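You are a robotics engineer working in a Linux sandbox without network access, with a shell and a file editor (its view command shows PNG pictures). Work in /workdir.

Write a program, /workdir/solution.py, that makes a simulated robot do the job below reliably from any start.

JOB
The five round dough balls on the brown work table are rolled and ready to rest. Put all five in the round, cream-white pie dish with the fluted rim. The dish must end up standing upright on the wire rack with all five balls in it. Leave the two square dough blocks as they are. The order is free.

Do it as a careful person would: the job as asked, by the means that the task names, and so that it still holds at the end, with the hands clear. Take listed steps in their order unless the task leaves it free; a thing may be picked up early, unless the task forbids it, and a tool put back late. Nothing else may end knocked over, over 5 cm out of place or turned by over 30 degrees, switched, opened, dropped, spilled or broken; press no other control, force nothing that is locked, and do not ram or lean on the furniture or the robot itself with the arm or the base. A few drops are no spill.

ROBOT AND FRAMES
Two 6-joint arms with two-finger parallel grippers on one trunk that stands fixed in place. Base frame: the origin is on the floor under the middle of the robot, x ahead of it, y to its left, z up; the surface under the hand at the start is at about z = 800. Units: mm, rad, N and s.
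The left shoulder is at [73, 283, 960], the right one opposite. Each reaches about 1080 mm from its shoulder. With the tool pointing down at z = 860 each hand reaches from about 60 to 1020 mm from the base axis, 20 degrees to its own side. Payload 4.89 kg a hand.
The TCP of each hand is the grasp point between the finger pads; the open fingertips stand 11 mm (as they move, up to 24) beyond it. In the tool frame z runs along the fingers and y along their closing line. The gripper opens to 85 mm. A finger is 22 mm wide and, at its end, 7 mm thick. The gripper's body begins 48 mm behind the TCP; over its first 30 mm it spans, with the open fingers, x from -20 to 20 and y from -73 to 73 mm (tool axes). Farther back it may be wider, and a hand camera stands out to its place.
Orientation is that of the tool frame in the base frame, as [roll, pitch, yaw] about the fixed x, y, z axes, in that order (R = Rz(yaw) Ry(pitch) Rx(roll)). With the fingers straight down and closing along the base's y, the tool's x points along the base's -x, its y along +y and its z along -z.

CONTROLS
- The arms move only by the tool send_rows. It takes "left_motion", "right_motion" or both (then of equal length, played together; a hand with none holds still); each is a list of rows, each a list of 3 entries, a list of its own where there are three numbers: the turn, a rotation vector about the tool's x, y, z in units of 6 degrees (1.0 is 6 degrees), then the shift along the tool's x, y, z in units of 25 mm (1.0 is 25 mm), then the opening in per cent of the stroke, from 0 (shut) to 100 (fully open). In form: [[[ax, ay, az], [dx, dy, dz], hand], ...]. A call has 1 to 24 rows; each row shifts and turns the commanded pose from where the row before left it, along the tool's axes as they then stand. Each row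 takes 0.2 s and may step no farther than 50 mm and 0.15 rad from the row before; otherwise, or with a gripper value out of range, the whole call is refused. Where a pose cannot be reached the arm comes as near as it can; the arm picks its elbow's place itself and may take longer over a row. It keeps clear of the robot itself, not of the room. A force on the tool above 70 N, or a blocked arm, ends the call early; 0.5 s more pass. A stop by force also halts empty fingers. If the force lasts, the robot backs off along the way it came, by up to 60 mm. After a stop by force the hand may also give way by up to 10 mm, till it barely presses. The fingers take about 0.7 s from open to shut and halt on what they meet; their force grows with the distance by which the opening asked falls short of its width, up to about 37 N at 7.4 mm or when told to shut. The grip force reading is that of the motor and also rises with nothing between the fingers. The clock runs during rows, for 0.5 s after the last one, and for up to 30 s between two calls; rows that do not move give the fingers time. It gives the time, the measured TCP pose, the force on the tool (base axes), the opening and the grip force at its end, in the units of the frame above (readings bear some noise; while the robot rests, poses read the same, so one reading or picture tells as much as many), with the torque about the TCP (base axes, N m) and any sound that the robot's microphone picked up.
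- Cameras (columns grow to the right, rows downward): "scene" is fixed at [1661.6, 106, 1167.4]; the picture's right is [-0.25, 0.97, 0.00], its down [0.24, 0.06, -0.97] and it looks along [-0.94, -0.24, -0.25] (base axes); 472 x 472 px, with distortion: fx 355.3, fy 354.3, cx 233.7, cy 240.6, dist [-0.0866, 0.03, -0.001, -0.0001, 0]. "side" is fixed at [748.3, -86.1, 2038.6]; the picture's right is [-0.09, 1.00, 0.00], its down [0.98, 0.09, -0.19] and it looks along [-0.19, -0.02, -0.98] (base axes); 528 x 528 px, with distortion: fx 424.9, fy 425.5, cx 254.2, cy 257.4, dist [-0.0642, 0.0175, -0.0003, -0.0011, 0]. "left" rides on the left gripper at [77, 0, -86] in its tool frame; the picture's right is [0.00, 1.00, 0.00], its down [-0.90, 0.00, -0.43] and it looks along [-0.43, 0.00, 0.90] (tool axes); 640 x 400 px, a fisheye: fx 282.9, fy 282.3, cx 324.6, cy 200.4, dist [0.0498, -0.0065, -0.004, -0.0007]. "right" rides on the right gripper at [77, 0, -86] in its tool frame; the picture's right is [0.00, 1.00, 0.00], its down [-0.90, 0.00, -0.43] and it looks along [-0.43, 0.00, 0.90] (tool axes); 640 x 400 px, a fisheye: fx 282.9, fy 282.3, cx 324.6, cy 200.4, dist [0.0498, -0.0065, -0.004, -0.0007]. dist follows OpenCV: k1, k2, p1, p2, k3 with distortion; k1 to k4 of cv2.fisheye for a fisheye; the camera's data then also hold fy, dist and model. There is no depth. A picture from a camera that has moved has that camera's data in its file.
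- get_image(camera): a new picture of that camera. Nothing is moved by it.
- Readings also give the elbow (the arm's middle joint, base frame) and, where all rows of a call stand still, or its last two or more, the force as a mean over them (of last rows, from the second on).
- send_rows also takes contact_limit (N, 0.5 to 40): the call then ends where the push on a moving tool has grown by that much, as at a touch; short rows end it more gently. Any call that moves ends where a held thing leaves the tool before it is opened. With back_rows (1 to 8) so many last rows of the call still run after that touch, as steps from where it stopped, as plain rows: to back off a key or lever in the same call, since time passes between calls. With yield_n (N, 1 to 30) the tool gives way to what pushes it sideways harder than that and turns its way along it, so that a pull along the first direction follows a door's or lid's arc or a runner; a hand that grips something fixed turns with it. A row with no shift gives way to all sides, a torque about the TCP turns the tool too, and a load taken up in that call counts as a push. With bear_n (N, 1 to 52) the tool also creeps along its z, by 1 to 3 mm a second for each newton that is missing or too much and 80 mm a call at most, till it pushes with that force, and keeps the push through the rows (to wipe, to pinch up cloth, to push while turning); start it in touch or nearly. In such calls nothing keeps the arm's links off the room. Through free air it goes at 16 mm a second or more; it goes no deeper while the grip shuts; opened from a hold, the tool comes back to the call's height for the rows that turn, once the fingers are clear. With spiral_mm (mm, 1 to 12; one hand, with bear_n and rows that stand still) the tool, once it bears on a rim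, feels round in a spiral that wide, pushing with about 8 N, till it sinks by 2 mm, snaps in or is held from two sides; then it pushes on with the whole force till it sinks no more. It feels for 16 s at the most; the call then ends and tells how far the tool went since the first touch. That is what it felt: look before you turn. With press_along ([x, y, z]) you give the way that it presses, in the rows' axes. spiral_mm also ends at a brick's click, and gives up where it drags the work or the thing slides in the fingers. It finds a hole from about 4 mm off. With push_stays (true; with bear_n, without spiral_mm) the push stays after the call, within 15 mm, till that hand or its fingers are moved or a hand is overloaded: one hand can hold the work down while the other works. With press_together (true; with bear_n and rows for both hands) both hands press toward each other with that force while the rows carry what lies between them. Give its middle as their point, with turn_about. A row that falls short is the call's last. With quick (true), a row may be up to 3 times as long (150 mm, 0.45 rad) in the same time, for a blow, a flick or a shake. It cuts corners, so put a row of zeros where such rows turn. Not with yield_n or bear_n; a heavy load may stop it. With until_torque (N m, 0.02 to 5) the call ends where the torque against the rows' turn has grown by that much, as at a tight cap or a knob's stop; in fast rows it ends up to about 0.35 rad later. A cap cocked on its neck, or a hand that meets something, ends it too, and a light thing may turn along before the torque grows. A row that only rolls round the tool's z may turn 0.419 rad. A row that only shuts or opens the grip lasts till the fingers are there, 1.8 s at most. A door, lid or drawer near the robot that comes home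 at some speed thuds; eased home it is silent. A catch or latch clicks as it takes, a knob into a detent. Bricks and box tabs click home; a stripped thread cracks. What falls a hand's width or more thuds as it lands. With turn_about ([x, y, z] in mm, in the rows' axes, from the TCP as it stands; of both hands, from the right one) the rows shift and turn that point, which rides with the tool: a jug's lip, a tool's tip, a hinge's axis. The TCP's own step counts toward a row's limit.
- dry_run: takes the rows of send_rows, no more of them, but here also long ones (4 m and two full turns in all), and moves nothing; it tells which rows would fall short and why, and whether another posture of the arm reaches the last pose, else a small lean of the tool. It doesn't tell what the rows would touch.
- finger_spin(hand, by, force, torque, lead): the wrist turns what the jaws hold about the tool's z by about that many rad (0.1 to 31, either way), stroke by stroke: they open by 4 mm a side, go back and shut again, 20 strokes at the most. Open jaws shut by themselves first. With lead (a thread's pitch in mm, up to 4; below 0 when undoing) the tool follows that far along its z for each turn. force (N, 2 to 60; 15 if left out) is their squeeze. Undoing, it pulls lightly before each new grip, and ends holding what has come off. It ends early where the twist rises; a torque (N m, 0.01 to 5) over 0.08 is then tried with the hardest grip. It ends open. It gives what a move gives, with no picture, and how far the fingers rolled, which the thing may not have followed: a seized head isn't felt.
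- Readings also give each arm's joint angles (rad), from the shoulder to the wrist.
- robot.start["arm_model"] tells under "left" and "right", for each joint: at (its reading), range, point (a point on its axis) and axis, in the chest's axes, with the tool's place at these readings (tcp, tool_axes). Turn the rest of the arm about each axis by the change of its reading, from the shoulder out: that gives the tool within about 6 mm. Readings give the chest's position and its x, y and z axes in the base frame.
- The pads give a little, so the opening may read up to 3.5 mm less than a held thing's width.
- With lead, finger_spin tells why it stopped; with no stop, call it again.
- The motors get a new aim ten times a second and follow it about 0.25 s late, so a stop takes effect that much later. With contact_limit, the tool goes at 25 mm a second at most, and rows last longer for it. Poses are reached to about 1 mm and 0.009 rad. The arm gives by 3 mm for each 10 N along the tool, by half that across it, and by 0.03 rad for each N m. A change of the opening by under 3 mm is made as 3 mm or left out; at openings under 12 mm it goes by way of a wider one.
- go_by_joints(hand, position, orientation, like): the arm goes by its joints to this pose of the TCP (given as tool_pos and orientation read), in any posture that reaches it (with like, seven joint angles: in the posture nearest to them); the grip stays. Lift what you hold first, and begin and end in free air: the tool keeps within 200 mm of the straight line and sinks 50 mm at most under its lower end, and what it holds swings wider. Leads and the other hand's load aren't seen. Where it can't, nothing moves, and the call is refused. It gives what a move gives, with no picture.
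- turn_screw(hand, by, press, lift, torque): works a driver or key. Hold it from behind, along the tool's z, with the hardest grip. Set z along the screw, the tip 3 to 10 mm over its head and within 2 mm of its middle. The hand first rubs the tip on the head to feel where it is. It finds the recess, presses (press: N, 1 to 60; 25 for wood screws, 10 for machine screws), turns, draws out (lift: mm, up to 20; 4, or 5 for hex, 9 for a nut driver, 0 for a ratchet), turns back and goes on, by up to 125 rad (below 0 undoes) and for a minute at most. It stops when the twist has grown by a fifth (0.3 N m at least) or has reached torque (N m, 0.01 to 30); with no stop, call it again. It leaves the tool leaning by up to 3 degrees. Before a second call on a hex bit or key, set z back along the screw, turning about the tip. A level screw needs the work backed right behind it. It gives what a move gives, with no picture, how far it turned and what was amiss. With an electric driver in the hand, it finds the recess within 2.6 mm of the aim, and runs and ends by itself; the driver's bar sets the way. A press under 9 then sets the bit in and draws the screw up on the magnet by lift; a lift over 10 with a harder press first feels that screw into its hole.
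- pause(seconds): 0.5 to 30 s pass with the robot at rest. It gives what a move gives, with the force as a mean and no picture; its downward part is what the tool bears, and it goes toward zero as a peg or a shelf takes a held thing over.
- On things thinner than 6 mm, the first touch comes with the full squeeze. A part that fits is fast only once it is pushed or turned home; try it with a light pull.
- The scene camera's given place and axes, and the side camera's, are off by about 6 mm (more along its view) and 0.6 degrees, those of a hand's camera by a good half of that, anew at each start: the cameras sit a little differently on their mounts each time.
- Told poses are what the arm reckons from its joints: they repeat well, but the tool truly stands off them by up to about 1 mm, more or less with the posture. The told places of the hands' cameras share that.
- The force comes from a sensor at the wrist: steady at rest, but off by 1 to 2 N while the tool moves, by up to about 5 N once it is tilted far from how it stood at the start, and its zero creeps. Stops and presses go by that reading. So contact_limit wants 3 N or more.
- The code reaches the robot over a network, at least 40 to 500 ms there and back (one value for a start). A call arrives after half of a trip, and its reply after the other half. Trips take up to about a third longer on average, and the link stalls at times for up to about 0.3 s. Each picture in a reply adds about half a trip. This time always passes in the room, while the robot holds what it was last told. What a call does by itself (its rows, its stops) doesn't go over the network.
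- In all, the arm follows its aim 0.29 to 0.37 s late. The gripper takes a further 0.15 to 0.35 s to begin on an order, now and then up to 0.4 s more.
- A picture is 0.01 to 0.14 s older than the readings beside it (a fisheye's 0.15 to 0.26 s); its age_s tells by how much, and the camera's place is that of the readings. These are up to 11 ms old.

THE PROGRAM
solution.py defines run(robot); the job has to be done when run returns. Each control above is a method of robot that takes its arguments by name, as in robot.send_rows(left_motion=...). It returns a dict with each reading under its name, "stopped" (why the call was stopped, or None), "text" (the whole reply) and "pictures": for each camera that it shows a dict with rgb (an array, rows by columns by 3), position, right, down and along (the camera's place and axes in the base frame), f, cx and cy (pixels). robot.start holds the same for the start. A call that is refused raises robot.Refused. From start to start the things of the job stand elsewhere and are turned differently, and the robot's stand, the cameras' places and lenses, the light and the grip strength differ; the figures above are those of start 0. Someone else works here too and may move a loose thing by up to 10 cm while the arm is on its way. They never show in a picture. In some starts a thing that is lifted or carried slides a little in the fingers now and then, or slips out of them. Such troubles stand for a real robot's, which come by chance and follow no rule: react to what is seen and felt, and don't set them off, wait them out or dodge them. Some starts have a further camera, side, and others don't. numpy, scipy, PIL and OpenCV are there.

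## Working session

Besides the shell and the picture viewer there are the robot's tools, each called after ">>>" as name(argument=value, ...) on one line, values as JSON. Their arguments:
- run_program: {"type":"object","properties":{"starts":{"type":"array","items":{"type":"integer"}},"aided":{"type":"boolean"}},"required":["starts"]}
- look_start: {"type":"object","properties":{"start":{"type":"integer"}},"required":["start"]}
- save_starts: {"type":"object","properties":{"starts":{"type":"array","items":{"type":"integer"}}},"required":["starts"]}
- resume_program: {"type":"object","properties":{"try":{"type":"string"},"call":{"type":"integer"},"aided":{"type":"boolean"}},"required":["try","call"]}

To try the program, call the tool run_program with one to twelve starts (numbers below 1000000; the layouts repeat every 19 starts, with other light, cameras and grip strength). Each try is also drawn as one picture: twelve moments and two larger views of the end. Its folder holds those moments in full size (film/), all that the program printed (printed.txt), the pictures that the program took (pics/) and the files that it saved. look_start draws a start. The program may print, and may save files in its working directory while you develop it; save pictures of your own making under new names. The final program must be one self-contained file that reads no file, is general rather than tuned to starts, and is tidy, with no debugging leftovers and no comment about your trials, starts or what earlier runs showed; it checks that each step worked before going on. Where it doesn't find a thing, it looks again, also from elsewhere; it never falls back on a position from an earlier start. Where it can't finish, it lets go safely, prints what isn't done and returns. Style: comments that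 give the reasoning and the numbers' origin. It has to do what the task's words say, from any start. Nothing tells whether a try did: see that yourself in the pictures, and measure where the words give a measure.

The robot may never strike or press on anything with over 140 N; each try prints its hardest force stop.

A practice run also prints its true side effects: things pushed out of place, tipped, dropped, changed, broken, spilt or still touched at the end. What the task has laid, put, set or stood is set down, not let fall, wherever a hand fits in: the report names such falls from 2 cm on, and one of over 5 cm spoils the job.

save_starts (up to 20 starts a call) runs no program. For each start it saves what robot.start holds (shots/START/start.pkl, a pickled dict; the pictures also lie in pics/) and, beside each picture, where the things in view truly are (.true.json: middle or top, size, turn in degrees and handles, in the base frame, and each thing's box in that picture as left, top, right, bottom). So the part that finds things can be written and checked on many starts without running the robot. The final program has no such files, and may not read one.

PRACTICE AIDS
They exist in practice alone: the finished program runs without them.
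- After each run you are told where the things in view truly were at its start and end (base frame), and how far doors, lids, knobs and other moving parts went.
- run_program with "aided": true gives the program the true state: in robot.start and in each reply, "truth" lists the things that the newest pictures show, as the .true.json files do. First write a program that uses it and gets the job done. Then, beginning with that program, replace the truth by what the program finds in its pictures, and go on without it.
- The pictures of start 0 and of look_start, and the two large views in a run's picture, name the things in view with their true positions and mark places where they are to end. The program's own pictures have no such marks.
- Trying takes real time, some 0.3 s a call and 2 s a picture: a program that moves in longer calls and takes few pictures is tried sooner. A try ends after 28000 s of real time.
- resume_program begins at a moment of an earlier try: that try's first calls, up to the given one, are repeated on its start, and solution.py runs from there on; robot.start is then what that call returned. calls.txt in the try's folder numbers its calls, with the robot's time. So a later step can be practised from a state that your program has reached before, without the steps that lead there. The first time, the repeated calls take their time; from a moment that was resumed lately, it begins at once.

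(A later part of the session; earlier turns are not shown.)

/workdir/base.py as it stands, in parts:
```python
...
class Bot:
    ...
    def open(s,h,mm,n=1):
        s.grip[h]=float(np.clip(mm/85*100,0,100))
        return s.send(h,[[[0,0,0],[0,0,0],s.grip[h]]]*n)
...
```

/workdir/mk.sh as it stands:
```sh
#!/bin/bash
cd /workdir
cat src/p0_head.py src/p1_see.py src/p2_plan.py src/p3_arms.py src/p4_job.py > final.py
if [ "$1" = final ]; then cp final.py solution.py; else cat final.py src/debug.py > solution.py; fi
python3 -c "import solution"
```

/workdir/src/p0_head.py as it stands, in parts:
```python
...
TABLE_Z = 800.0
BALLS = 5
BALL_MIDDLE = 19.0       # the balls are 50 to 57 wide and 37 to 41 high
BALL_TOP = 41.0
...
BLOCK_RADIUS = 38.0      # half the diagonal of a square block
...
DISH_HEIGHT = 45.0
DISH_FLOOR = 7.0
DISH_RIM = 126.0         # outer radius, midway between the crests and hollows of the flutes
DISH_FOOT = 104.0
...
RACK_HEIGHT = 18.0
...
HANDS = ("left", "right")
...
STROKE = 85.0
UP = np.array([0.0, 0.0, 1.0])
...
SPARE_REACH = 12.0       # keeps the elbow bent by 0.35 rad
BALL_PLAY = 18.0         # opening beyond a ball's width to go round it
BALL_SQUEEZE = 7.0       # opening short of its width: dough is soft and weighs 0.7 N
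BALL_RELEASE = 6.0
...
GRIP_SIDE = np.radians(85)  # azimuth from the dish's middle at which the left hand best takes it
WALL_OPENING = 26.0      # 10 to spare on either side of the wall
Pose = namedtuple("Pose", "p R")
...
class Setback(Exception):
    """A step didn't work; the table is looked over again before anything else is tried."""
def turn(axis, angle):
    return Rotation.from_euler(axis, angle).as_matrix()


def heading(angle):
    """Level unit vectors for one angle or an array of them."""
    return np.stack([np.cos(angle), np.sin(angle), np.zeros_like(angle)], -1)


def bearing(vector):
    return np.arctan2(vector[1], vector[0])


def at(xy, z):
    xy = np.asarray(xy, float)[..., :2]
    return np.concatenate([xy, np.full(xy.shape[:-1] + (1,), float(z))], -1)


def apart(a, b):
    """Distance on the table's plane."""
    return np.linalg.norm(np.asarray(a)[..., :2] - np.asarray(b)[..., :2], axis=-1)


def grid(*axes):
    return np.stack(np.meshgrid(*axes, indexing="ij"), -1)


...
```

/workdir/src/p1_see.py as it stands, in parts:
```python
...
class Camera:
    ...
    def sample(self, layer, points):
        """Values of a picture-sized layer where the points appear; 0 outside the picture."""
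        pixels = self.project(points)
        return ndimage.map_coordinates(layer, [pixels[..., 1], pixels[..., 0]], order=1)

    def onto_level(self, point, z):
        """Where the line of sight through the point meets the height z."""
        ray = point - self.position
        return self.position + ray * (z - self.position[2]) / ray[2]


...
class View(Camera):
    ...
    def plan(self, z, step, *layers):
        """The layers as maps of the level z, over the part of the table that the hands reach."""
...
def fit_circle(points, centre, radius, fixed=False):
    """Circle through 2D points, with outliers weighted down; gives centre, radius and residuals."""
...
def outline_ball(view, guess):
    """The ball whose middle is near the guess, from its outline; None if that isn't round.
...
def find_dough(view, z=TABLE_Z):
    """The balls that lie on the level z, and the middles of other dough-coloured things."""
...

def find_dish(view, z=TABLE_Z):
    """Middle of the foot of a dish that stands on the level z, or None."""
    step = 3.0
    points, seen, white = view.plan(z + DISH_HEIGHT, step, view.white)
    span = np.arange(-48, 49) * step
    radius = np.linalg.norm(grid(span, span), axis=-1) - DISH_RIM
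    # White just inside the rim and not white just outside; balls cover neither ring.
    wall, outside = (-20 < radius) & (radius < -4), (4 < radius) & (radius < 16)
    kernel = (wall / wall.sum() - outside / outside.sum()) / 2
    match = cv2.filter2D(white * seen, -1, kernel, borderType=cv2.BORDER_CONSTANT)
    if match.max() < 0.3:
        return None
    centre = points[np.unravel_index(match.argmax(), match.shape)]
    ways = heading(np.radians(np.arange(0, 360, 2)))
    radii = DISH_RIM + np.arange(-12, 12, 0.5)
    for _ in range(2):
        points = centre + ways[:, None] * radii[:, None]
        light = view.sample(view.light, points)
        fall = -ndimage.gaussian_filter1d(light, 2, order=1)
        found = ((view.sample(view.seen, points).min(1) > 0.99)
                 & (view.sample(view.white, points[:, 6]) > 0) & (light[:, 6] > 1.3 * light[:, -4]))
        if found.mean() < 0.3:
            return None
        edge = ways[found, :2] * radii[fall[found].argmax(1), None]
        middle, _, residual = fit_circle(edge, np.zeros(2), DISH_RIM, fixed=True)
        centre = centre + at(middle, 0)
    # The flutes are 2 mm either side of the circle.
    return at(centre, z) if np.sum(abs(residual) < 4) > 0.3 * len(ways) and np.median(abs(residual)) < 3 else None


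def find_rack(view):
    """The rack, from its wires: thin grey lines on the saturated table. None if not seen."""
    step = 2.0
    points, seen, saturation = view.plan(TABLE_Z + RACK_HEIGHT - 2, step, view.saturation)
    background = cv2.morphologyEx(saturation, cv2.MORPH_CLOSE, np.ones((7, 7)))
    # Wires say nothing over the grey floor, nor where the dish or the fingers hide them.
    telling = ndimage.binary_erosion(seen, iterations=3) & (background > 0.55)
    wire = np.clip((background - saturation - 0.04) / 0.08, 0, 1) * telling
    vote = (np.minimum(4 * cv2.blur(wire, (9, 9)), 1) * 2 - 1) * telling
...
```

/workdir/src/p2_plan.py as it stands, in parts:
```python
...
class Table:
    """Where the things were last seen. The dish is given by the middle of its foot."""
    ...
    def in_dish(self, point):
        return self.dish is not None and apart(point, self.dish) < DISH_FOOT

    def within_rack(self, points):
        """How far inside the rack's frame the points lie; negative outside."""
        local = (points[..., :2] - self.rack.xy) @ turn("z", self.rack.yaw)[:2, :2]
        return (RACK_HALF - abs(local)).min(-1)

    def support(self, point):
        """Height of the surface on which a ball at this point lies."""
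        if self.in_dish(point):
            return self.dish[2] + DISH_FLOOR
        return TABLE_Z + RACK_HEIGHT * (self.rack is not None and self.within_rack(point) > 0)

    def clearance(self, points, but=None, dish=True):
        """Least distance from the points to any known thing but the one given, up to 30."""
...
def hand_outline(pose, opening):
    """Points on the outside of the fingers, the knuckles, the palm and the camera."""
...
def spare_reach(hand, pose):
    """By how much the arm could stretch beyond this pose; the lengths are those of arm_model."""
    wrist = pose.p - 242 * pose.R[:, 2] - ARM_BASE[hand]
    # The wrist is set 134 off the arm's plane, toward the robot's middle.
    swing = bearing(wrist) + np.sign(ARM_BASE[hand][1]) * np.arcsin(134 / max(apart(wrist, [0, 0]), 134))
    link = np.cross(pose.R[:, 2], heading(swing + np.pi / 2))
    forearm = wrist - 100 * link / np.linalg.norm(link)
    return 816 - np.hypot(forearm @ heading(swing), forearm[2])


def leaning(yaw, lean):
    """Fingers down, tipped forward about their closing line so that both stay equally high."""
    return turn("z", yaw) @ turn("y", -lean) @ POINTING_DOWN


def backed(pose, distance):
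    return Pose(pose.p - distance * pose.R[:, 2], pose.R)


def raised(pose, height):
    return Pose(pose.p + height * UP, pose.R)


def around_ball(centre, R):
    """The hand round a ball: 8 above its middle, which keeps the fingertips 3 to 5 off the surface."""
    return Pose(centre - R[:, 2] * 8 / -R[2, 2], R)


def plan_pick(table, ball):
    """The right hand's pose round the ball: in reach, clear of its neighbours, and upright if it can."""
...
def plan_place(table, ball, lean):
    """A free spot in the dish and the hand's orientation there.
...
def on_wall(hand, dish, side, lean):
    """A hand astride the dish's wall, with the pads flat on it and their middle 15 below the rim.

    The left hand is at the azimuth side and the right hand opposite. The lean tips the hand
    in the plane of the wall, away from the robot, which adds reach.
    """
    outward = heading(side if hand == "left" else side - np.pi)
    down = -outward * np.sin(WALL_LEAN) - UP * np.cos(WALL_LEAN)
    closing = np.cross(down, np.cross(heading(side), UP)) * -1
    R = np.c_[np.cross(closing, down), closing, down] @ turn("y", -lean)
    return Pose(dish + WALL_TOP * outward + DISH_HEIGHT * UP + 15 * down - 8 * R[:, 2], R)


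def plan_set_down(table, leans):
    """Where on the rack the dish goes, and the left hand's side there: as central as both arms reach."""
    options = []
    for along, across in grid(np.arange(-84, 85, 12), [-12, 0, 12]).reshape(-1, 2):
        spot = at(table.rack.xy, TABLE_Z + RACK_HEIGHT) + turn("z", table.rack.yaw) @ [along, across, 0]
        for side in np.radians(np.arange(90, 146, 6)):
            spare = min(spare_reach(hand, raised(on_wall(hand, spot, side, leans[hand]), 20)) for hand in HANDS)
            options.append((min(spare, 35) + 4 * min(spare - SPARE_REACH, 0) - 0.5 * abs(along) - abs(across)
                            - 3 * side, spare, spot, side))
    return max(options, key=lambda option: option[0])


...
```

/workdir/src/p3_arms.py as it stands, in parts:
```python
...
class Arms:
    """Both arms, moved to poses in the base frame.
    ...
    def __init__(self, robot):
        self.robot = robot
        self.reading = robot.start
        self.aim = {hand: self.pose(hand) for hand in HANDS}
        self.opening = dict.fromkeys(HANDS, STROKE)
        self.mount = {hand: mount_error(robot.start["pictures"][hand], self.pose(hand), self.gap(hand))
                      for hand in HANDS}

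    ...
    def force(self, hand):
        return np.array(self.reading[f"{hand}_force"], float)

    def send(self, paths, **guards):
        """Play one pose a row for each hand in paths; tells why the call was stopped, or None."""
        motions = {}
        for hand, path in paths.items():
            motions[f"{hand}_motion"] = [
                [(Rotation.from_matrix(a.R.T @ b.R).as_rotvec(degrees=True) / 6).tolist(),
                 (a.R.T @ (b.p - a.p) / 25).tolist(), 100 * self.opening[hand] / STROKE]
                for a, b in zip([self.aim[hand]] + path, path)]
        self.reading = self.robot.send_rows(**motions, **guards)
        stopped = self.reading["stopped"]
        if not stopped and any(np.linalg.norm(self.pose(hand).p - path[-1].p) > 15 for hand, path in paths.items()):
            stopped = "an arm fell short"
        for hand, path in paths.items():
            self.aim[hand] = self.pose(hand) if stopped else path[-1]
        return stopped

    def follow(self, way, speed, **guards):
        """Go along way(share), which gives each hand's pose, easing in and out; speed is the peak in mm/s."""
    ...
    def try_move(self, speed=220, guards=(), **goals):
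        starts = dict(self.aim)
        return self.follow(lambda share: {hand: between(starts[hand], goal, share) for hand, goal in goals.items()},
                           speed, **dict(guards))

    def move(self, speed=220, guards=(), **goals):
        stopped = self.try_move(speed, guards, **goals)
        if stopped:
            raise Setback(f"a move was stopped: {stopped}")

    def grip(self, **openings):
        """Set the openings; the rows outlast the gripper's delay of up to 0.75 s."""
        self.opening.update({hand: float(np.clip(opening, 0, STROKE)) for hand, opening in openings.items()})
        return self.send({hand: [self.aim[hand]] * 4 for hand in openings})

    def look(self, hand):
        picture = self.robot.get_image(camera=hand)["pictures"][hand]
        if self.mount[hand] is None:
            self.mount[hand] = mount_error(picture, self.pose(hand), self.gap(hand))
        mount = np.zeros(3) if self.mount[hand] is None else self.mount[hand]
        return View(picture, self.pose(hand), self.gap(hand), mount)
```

View /workdir/v/a.png

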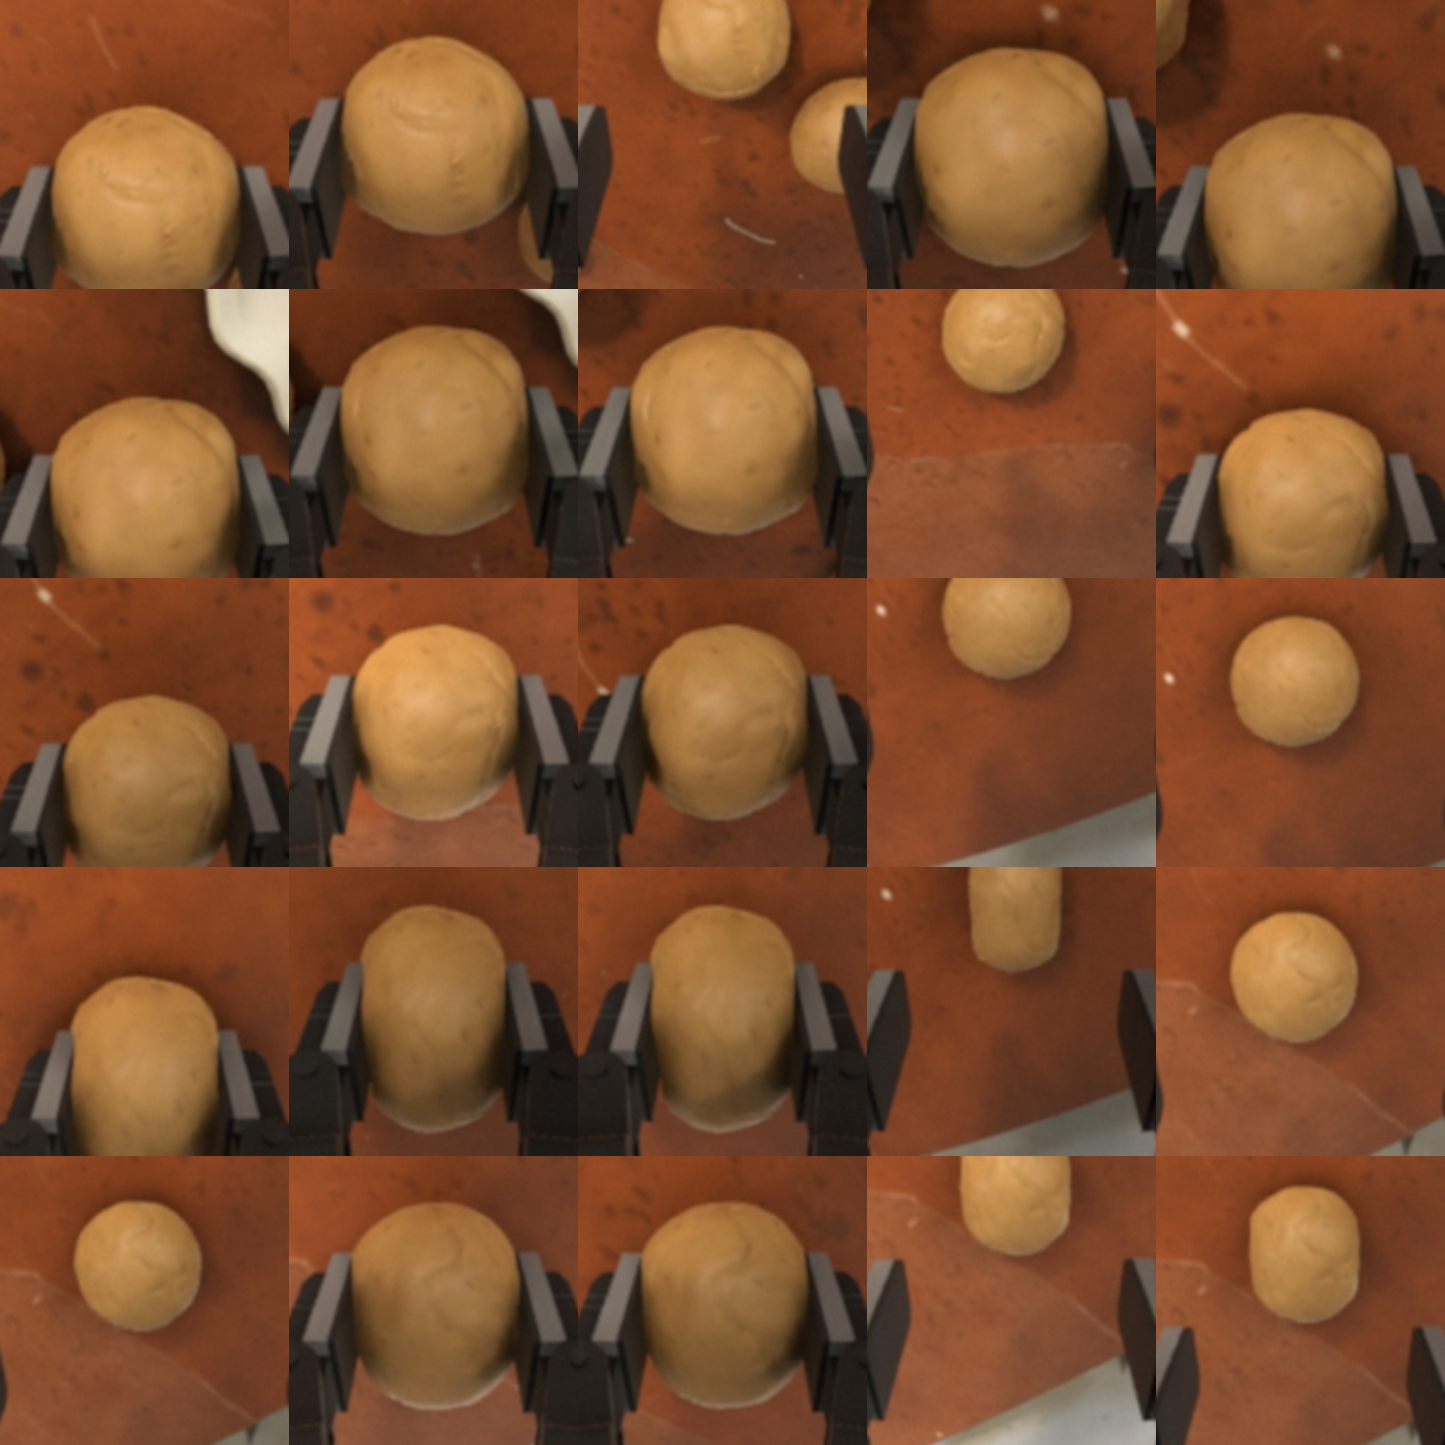

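```bash
cd /workdir && python3 - <<'E'
s=open('src/p1_see.py').read()
a=s.index('def find_dish'); b=s.index('def find_rack')
s=s[:a]+'''def find_dish(view, z):
    """Middle of the dish's rim, or None; z is the height at which the rim is expected.

    Where most of the rim is in sight, its size in the picture tells its true height.
    """
    step = 3.0
    points, seen, white = view.plan(z, step, view.white)
    span = np.arange(-50, 51) * step
    radius = np.linalg.norm(grid(span, span), axis=-1) - DISH_RIM
    # White just inside the rim and not white just outside; balls cover neither ring.
    wall, outside = (-22 < radius) & (radius < -6), (7 < radius) & (radius < 21)
    kernel = (wall / wall.sum() - outside / outside.sum()) / 2
    match = cv2.filter2D(white * seen, -1, kernel, borderType=cv2.BORDER_CONSTANT)
    if match.max() < 0.3:
        return None
    centre, radius = points[np.unravel_index(match.argmax(), match.shape)], DISH_RIM
    ways = heading(np.radians(np.arange(0, 360, 2)))
    for _ in range(3):
        radii = radius + np.arange(-12, 12, 0.5)
        points = centre + ways[:, None] * radii[:, None]
        light = view.sample(view.light, points)
        fall = -ndimage.gaussian_filter1d(light, 2, order=1)
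        found = ((view.sample(view.seen, points).min(1) > 0.99)
                 & (view.sample(view.white, points[:, 6]) > 0) & (light[:, 6] > 1.3 * light[:, -4]))
        if found.mean() < 0.3:
            return None
        edge = ways[found, :2] * radii[fall[found].argmax(1), None]
        middle, radius, residual = fit_circle(edge, np.zeros(2), radius, fixed=found.mean() < 0.6)
        centre = centre + at(middle, 0)
    # The flutes are 2 mm either side of the circle.
    if np.sum(abs(residual) < 4) < 0.3 * len(ways) or np.median(abs(residual)) > 3:
        return None
    return view.position + (centre - view.position) * DISH_RIM / radius


def holds_ball(view, centre, width):
    """Whether dough fills the gap between the fingers, also where a ball that sank a little would be."""
    across = np.linspace(-0.32, 0.32, 7) * width
    points = centre + grid([0], across, [-8, 0, 8, 16]).reshape(-1, 3) @ view.tool.R.T
    return np.mean(view.sample(view.dough, points) > 0) > 0.85


'''+s[b:]
open('src/p1_see.py','w').write(s)

s=open('src/p2_plan.py').read()
s=s.replace('''    def support(self, point):
        """Height of the surface on which a ball at this point lies."""
        if self.in_dish(point):
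            return self.dish[2] + DISH_FLOOR
        return TABLE_Z + RACK_HEIGHT * (self.rack is not None and self.within_rack(point) > 0)
''','''    def level(self, point, foot=0.0):
        """Height at which a thing with a foot of that radius stands here: halfway if on the rack's edge."""
        inside = -np.inf if self.rack is None else self.within_rack(point)
        return TABLE_Z + RACK_HEIGHT * np.mean([inside > 0, inside > -foot])

    def support(self, point):
        """Height of the surface on which a ball at this point lies."""
        return self.dish[2] + DISH_FLOOR if self.in_dish(point) else self.level(point)
''')
s=s.replace('''    """By how much the arm could stretch beyond this pose; the lengths are those of arm_model."""''','''    """By how much the arm could stretch or fold beyond this pose; the lengths are those of arm_model."""''')
s=s.replace('''    return 816 - np.hypot(forearm @ heading(swing), forearm[2])''','''    stretch = np.hypot(forearm @ heading(swing), forearm[2])
    return min(816 - stretch, stretch - 170)''')
s=s.replace('''    """The hand round a ball: 8 above its middle, which keeps the fingertips 3 to 5 off the surface."""
    return Pose(centre - R[:, 2] * 8 / -R[2, 2], R)''','''    """The hand round a ball, as low as it can be, since dough creeps down the pads.

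    The lowest corner of a fingertip stays 3 above the surface once the fingers have closed.
    """
    height = 3 + 22 * abs(R[2, 2]) + 11 * abs(R[2, 0]) - BALL_MIDDLE
    return Pose(centre + R[:, 2] * height / R[2, 2], R)''')
s=s.replace("closing = np.cross(down, np.cross(heading(side), UP)) * -1","closing = np.cross(down, heading(side + np.pi / 2))")
a=s.index('def plan_set_down')
s=s[:a]+'''def grips(dish, side, leans):
    return {hand: on_wall(hand, dish, side, leans[hand]) for hand in HANDS}


def least_reach(poses):
    return min(spare_reach(hand, raised(pose, lift)) for hand, pose in poses.items() for lift in (0, 25))


def plan_lift(table, leans):
    """The side from which to take the dish where it stands: the fingers must miss balls and blocks."""
    options = []
    for side in np.radians(np.arange(55, 146, 5)):
        poses = grips(table.dish, side, leans)
        gap = min(table.clearance(hand_outline(pose, WALL_OPENING), dish=False) for pose in poses.values())
        options.append((2 * min(gap, 6) + 4 * min(least_reach(poses) - SPARE_REACH, 0) - 4 * abs(side - GRIP_SIDE), side))
    return max(options)


def plan_set_down(table, leans):
    """The spot on the rack and the side there: as central as both arms reach, with the whole foot on it."""
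    options = []
    for along, across in grid(np.arange(-84, 85, 14), [-12, 0, 12]).reshape(-1, 2):
        spot = at(table.rack.xy, TABLE_Z + RACK_HEIGHT) + turn("z", table.rack.yaw) @ [along, across, 0]
        for side in np.radians(np.arange(90, 146, 9)):
            spare = least_reach(grips(spot, side, leans))
            score = min(spare, 35) + 4 * min(spare - SPARE_REACH, 0) - 0.5 * abs(along) - abs(across) - 3 * side
            options.append((score, spot, side))
    return max(options, key=lambda option: option[0])


def plan_carry(table):
    """The hands' leans, their side at the start, the spot on the rack, and their side there."""
    options = []
    for left, right in ((10, 10), (25, 10), (15, 25), (30, 20), (30, 30)):
        leans = {"left": np.radians(left), "right": np.radians(right)}
        lift, set_down = plan_lift(table, leans), plan_set_down(table, leans)
        options.append((lift[0] + set_down[0] - 0.2 * (left + right), leans, lift[1], *set_down[1:]))
    return max(options, key=lambda option: option[0])[1:]


def plan_route(table, spot):
    """The dish's way to the spot, bowed to the left as far as it takes not to pass over a block."""
    start = table.dish
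    left = heading(bearing(spot - start) + np.pi / 2)

    def route(share, bow):
        return at(start + share * (spot - start) + 4 * share * (1 - share) * bow * left, start[2])

    def score(bow):
        points = np.array([route(share, bow) for share in np.linspace(0.1, 0.9, 17)])
        return min([apart(points, block).min() for block in table.blocks] + [DISH_RIM + BLOCK_RADIUS]) - bow / 10

    bow = max(range(0, 101, 20), key=score)
    return lambda share: route(share, bow)
'''
open('src/p2_plan.py','w').write(s)

s=open('src/p3_arms.py').read()
s=s.replace('''        for hand, path in paths.items():
            self.aim[hand] = self.pose(hand) if stopped else path[-1]
        return stopped
''','''        self.aim.update({hand: path[-1] for hand, path in paths.items()})
        if stopped:
            self.take_aim()
        return stopped

    def take_aim(self):
        self.aim = {hand: self.pose(hand) for hand in HANDS}
''')
s=s.replace('''        self.aim = {hand: self.pose(hand) for hand in HANDS}
        self.opening''','''        self.take_aim()
        self.opening''')
open('src/p3_arms.py','w').write(s)
E
cat > src/p4_job.py <<'E'


# ---------------------------------------------------------------- the job

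def overhead(x, y, z, lean=0):
    return Pose(np.array([x, y, z], float), leaning(0.0, np.radians(lean)))


# A hand camera has a free view from 15 degrees behind it to 35 ahead, and far to either side.
TABLE_VIEWS = [overhead(400, 40, 1240), overhead(560, 60, 1200), overhead(340, -100, 1240),
               overhead(460, 130, 1100), overhead(700, -200, 1200), overhead(760, 40, 1100, 15)]
RACK_VIEWS = [overhead(640, -290, 1240, 3), overhead(740, -240, 1220, 8), overhead(560, -380, 1260),
              overhead(700, -60, 1200, 10)]
# Above the right arm's work, with the forearm over everything on the counter to the left.
LEFT_REST = overhead(330, 300, 1240)
CLEAR_Z = 900.0          # from this height on, empty fingers pass over all that they work with
DISH_LIFT = 38.0         # clears the rack and the blocks, with 4 of sag


class Job:
    def __init__(self, robot):
        self.arms = Arms(robot)
        self.table = Table()

    def travel(self, **goals):
        """Bring empty hands to their goals, first rising clear if they are low."""
        aim = self.arms.aim
        low = {hand: raised(aim[hand], CLEAR_Z - aim[hand].p[2]) for hand in goals if aim[hand].p[2] < CLEAR_Z - 15}
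        if low:
            self.arms.move(speed=120, **low)
        self.arms.move(**goals)

    def see_dish(self, view):
        """The middle of the dish's foot as this view shows it, or None."""
        table = self.table
        rim = find_dish(view, (TABLE_Z if table.dish is None else table.dish[2]) + DISH_HEIGHT)
        if rim is None:
            return None
        level = table.level(rim, DISH_FOOT)
        print("      dish", np.round(rim, 1), np.round(view.onto_level(rim, level + DISH_HEIGHT), 1))
        return at(view.onto_level(rim, level + DISH_HEIGHT), level)

    def see_dough(self, view):
        """Bring the balls and blocks up to date with a view; gives the balls that it shows."""
        table = self.table
        balls, others = find_dough(view)
        balls = [ball._replace(centre=view.onto_level(ball.centre, table.support(ball.centre) + BALL_MIDDLE))
                 for ball in balls if ball.centre[1] > -520]

        def remains(point, fresh):
            """Not seen anew, but hidden or still showing as dough; otherwise it has been moved."""
            showing = view.sample(view.seen, point[None])[0] < 0.99 or view.sample(view.dough, point[None])[0] > 0
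            return showing and all(apart(point, other) > 35 for other in fresh)

        table.balls = balls + [old for old in table.balls if remains(old.centre, [new.centre for new in balls])]
        table.blocks = [block for block in others + [old for old in table.blocks if remains(old, others)]
                        if not table.in_dish(block) and all(apart(block, ball.centre) > 35 for ball in table.balls)]
        return balls

    def survey(self):
        """Look from one place after another until the dish and all five balls are found."""
        table = self.table
        views = list(TABLE_VIEWS)
        if table.dish is not None and not self.loose_balls():
            views.insert(0, overhead(table.dish[0] - 60, table.dish[1], 1130))
        table.balls, dish = [], None
        self.arms.opening["right"] = STROKE
        for pose in views:
            self.travel(right=pose)
            view = self.arms.look("right")
            if dish is None:
                dish = self.see_dish(view)
                table.dish = table.dish if dish is None else dish
            self.see_dough(view)
            if dish is not None and len(table.balls) >= BALLS:
                return
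        raise Setback("the dish is not to be seen" if dish is None else f"only {len(table.balls)} balls are to be seen")

    def loose_balls(self):
        return [ball for ball in self.table.balls if not self.table.in_dish(ball.centre)]

    def locate_rack(self):
        """A rack that is partly out of sight can fit wrongly, so two views have to agree."""
        found = [] if self.table.rack is None else [self.table.rack]
        self.arms.opening["right"] = STROKE
        for pose in RACK_VIEWS:
            self.travel(right=pose)
            rack = find_rack(self.arms.look("right"))
            print("      rack", rack and (np.round(rack.xy, 1), round(np.degrees(rack.yaw))))
            if rack is not None:
                if any(apart(rack.xy, other.xy) < 15 and abs(np.sin(rack.yaw - other.yaw)) < 0.1 for other in found):
                    self.table.rack = rack
                    return
                found.append(rack)
        raise Setback("the rack is not to be seen")

    def approach(self, ball):
        """Hover over the ball, following it if it has been moved; gives it as seen from there."""
        arms, table = self.arms, self.table
        for _ in range(4):
            lean, pose = plan_pick(table, ball)
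            arms.opening["right"] = min(ball.width + BALL_PLAY, STROKE)
            self.travel(right=backed(pose, 85))
            expected = ball.centre
            near = [seen for seen in self.see_dough(arms.look("right"))
                    if apart(seen.centre, expected) < 125 and not table.in_dish(seen.centre)]
            if not near:
                raise Setback("a ball is no longer where it was")
            ball = min(near, key=lambda seen: apart(seen.centre, expected))
            if apart(ball.centre, expected) < 12:
                return ball, lean, around_ball(ball.centre, pose.R)
        raise Setback("a ball doesn't stay in one place")

    def fetch(self, ball):
        """Take one ball from the table and set it down in the dish."""
        arms, table = self.arms, self.table
        ball, lean, pose = self.approach(ball)
        # Planned before the ball is in the hand, where every second lets it creep down.
        spot, R = plan_place(table, ball, lean)
        arms.move(right=pose, speed=90)
        close = outline_ball(arms.look("right"), ball.centre)
        if close is None or np.linalg.norm(close.centre - ball.centre) > 7:
            raise Setback("the ball isn't between the fingers")
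        print("      close", np.round(ball.centre, 1), np.round(close.centre - ball.centre, 1), round(close.width, 1), round(ball.width, 1))
        arms.grip(right=ball.width - BALL_SQUEEZE)
        table.balls = [other for other in table.balls if other is not ball]
        hold = pose.R.T @ (ball.centre - pose.p)

        def checked_view():
            view = arms.look("right")
            if not holds_ball(view, view.tool.p + view.tool.R @ hold, arms.gap("right")):
                raise Setback("the ball isn't in the hand")
            return view

        try:
            # Just high enough to pass over the rim and other balls after sinking 8 in the fingers.
            lift = table.dish[2] + DISH_FLOOR + BALL_TOP + 10 + BALL_MIDDLE - ball.centre[2]
            arms.move(right=raised(pose, lift), speed=110)
            checked_view()
            for _ in range(3):
                goal = around_ball(spot, R)
                arms.move(right=Pose(at(goal.p, pose.p[2] + lift), R), speed=170)
                dish = self.see_dish(checked_view())
                if dish is None:
                    raise Setback("the dish is no longer under the ball")
                shift, table.dish = dish - table.dish, dish
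                if np.linalg.norm(shift) < 10:
                    arms.move(right=Pose(goal.p + shift, R), speed=80)
                    break
                table.balls = [other._replace(centre=other.centre + shift) if table.in_dish(other.centre + shift)
                               and apart(other.centre, dish - shift) < DISH_FOOT else other for other in table.balls]
                spot, R = plan_place(table, ball, lean)
            else:
                raise Setback("the dish doesn't stay in one place")
        except Setback:
            view = arms.look("right")
            if holds_ball(view, view.tool.p + view.tool.R @ hold, arms.gap("right")):
                arms.try_move(right=Pose(at(pose.p, max(arms.aim["right"].p[2], pose.p[2] + lift)), pose.R), speed=170)
                arms.try_move(right=pose, speed=80)
            raise
        finally:
            arms.grip(right=ball.width + BALL_RELEASE)
        table.balls.append(ball._replace(centre=spot))

    def grasp_dish(self, side, leans):
        """Close both hands on the dish's wall; gives the upward force that each hand reads unloaded."""
        arms, table = self.arms, self.table
        arms.opening.update(left=WALL_OPENING, right=WALL_OPENING)
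        poses = grips(table.dish, side, leans)
        self.travel(**{hand: raised(pose, 85) for hand, pose in poses.items()})
        # Each hand goes by its own camera, whose errors it shares.
        seen = {hand: self.see_dish(arms.look(hand)) for hand in HANDS}
        if all(dish is None for dish in seen.values()) or any(
                dish is not None and apart(dish, table.dish) > 12 for dish in seen.values()):
            raise Setback("the dish is no longer where it was")
        poses = {hand: on_wall(hand, table.dish if seen[hand] is None else seen[hand], side, leans[hand])
                 for hand in HANDS}
        arms.move(speed=100, **{hand: backed(pose, 42) for hand, pose in poses.items()})
        arms.move(speed=35, guards={"contact_limit": 8}, **poses)
        unloaded = {hand: arms.force(hand)[2] for hand in HANDS}
        arms.grip(left=0, right=0)
        return unloaded

    def check_dish_held(self):
        """The wall reads 5 to 8 between the jaws; shut jaws read 0."""
        if not all(2.5 < self.arms.gap(hand) < 14 for hand in HANDS):
            raise Setback("a hand hasn't got the dish's wall")

    def release_dish(self, unloaded):
        """Lower the dish until whatever is under it bears it, then open and draw back along the wall."""
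        arms = self.arms
        for _ in range(20):
            load = {hand: unloaded[hand] - arms.force(hand)[2] for hand in HANDS}
            if sum(load.values()) < 2.5 or arms.try_move(
                    **{hand: raised(arms.aim[hand], -3 * (load[hand] > -2)) for hand in HANDS}):
                break
        arms.grip(left=WALL_OPENING, right=WALL_OPENING)
        arms.take_aim()

    def carry_dish(self):
        """Carry the dish level between both hands and stand it on the rack."""
        arms, table = self.arms, self.table
        leans, side, spot, last_side = plan_carry(table)
        print("      plan", {h: round(np.degrees(v)) for h, v in leans.items()}, round(least_reach(grips(table.dish, side, leans))), round(least_reach(grips(spot, last_side, leans))), np.round(spot), np.round(np.degrees([side, last_side])))
        if least_reach(grips(spot, last_side, leans)) < 0:
            raise Setback("the rack is out of reach of both hands")
        route = plan_route(table, spot)
        try:
            unloaded = self.grasp_dish(side, leans)
            try:
                self.check_dish_held()
                lift = TABLE_Z + DISH_LIFT - table.dish[2]
                arms.move(speed=40, **{hand: raised(arms.aim[hand], lift) for hand in HANDS})
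                self.check_dish_held()
                if sum(unloaded[hand] - arms.force(hand)[2] for hand in HANDS) < 8:
                    raise Setback("the dish hasn't come up")
                start = dict(arms.aim)

                def way(share):
                    R = turn("z", share * (last_side - side))
                    return {hand: Pose(route(share) + R @ (pose.p - table.dish), R @ pose.R)
                            for hand, pose in start.items()}

                stopped = arms.follow(way, 100)
                if stopped:
                    raise Setback(f"the carry was stopped: {stopped}")
                self.check_dish_held()
                table.dish = spot
                for hand in HANDS:
                    arms.look(hand)
            finally:
                self.release_dish(unloaded)
        finally:
            arms.try_move(speed=60, **{hand: backed(arms.aim[hand], 60) for hand in HANDS})
            arms.try_move(**{hand: raised(backed(arms.aim[hand], 50), 90) for hand in HANDS})
            self.travel(left=LEFT_REST)

    def run(self):
        table = self.table
        self.travel(left=LEFT_REST)
        self.locate_rack()
        for _ in range(14):
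            try:
                self.survey()
                if self.loose_balls():
                    self.fetch(min(self.loose_balls(), key=lambda ball: apart(ball.centre, table.dish)))
                elif table.within_rack(table.dish) < DISH_FOOT - 15:
                    self.locate_rack()
                    self.carry_dish()
                else:
                    print("Done")
                    return
            except Setback as setback:
                print("SETBACK", setback)
        print("NOT DONE")


def run(robot):
    Job(robot).run()
E
./mk.sh
```

```text
(no output)
```

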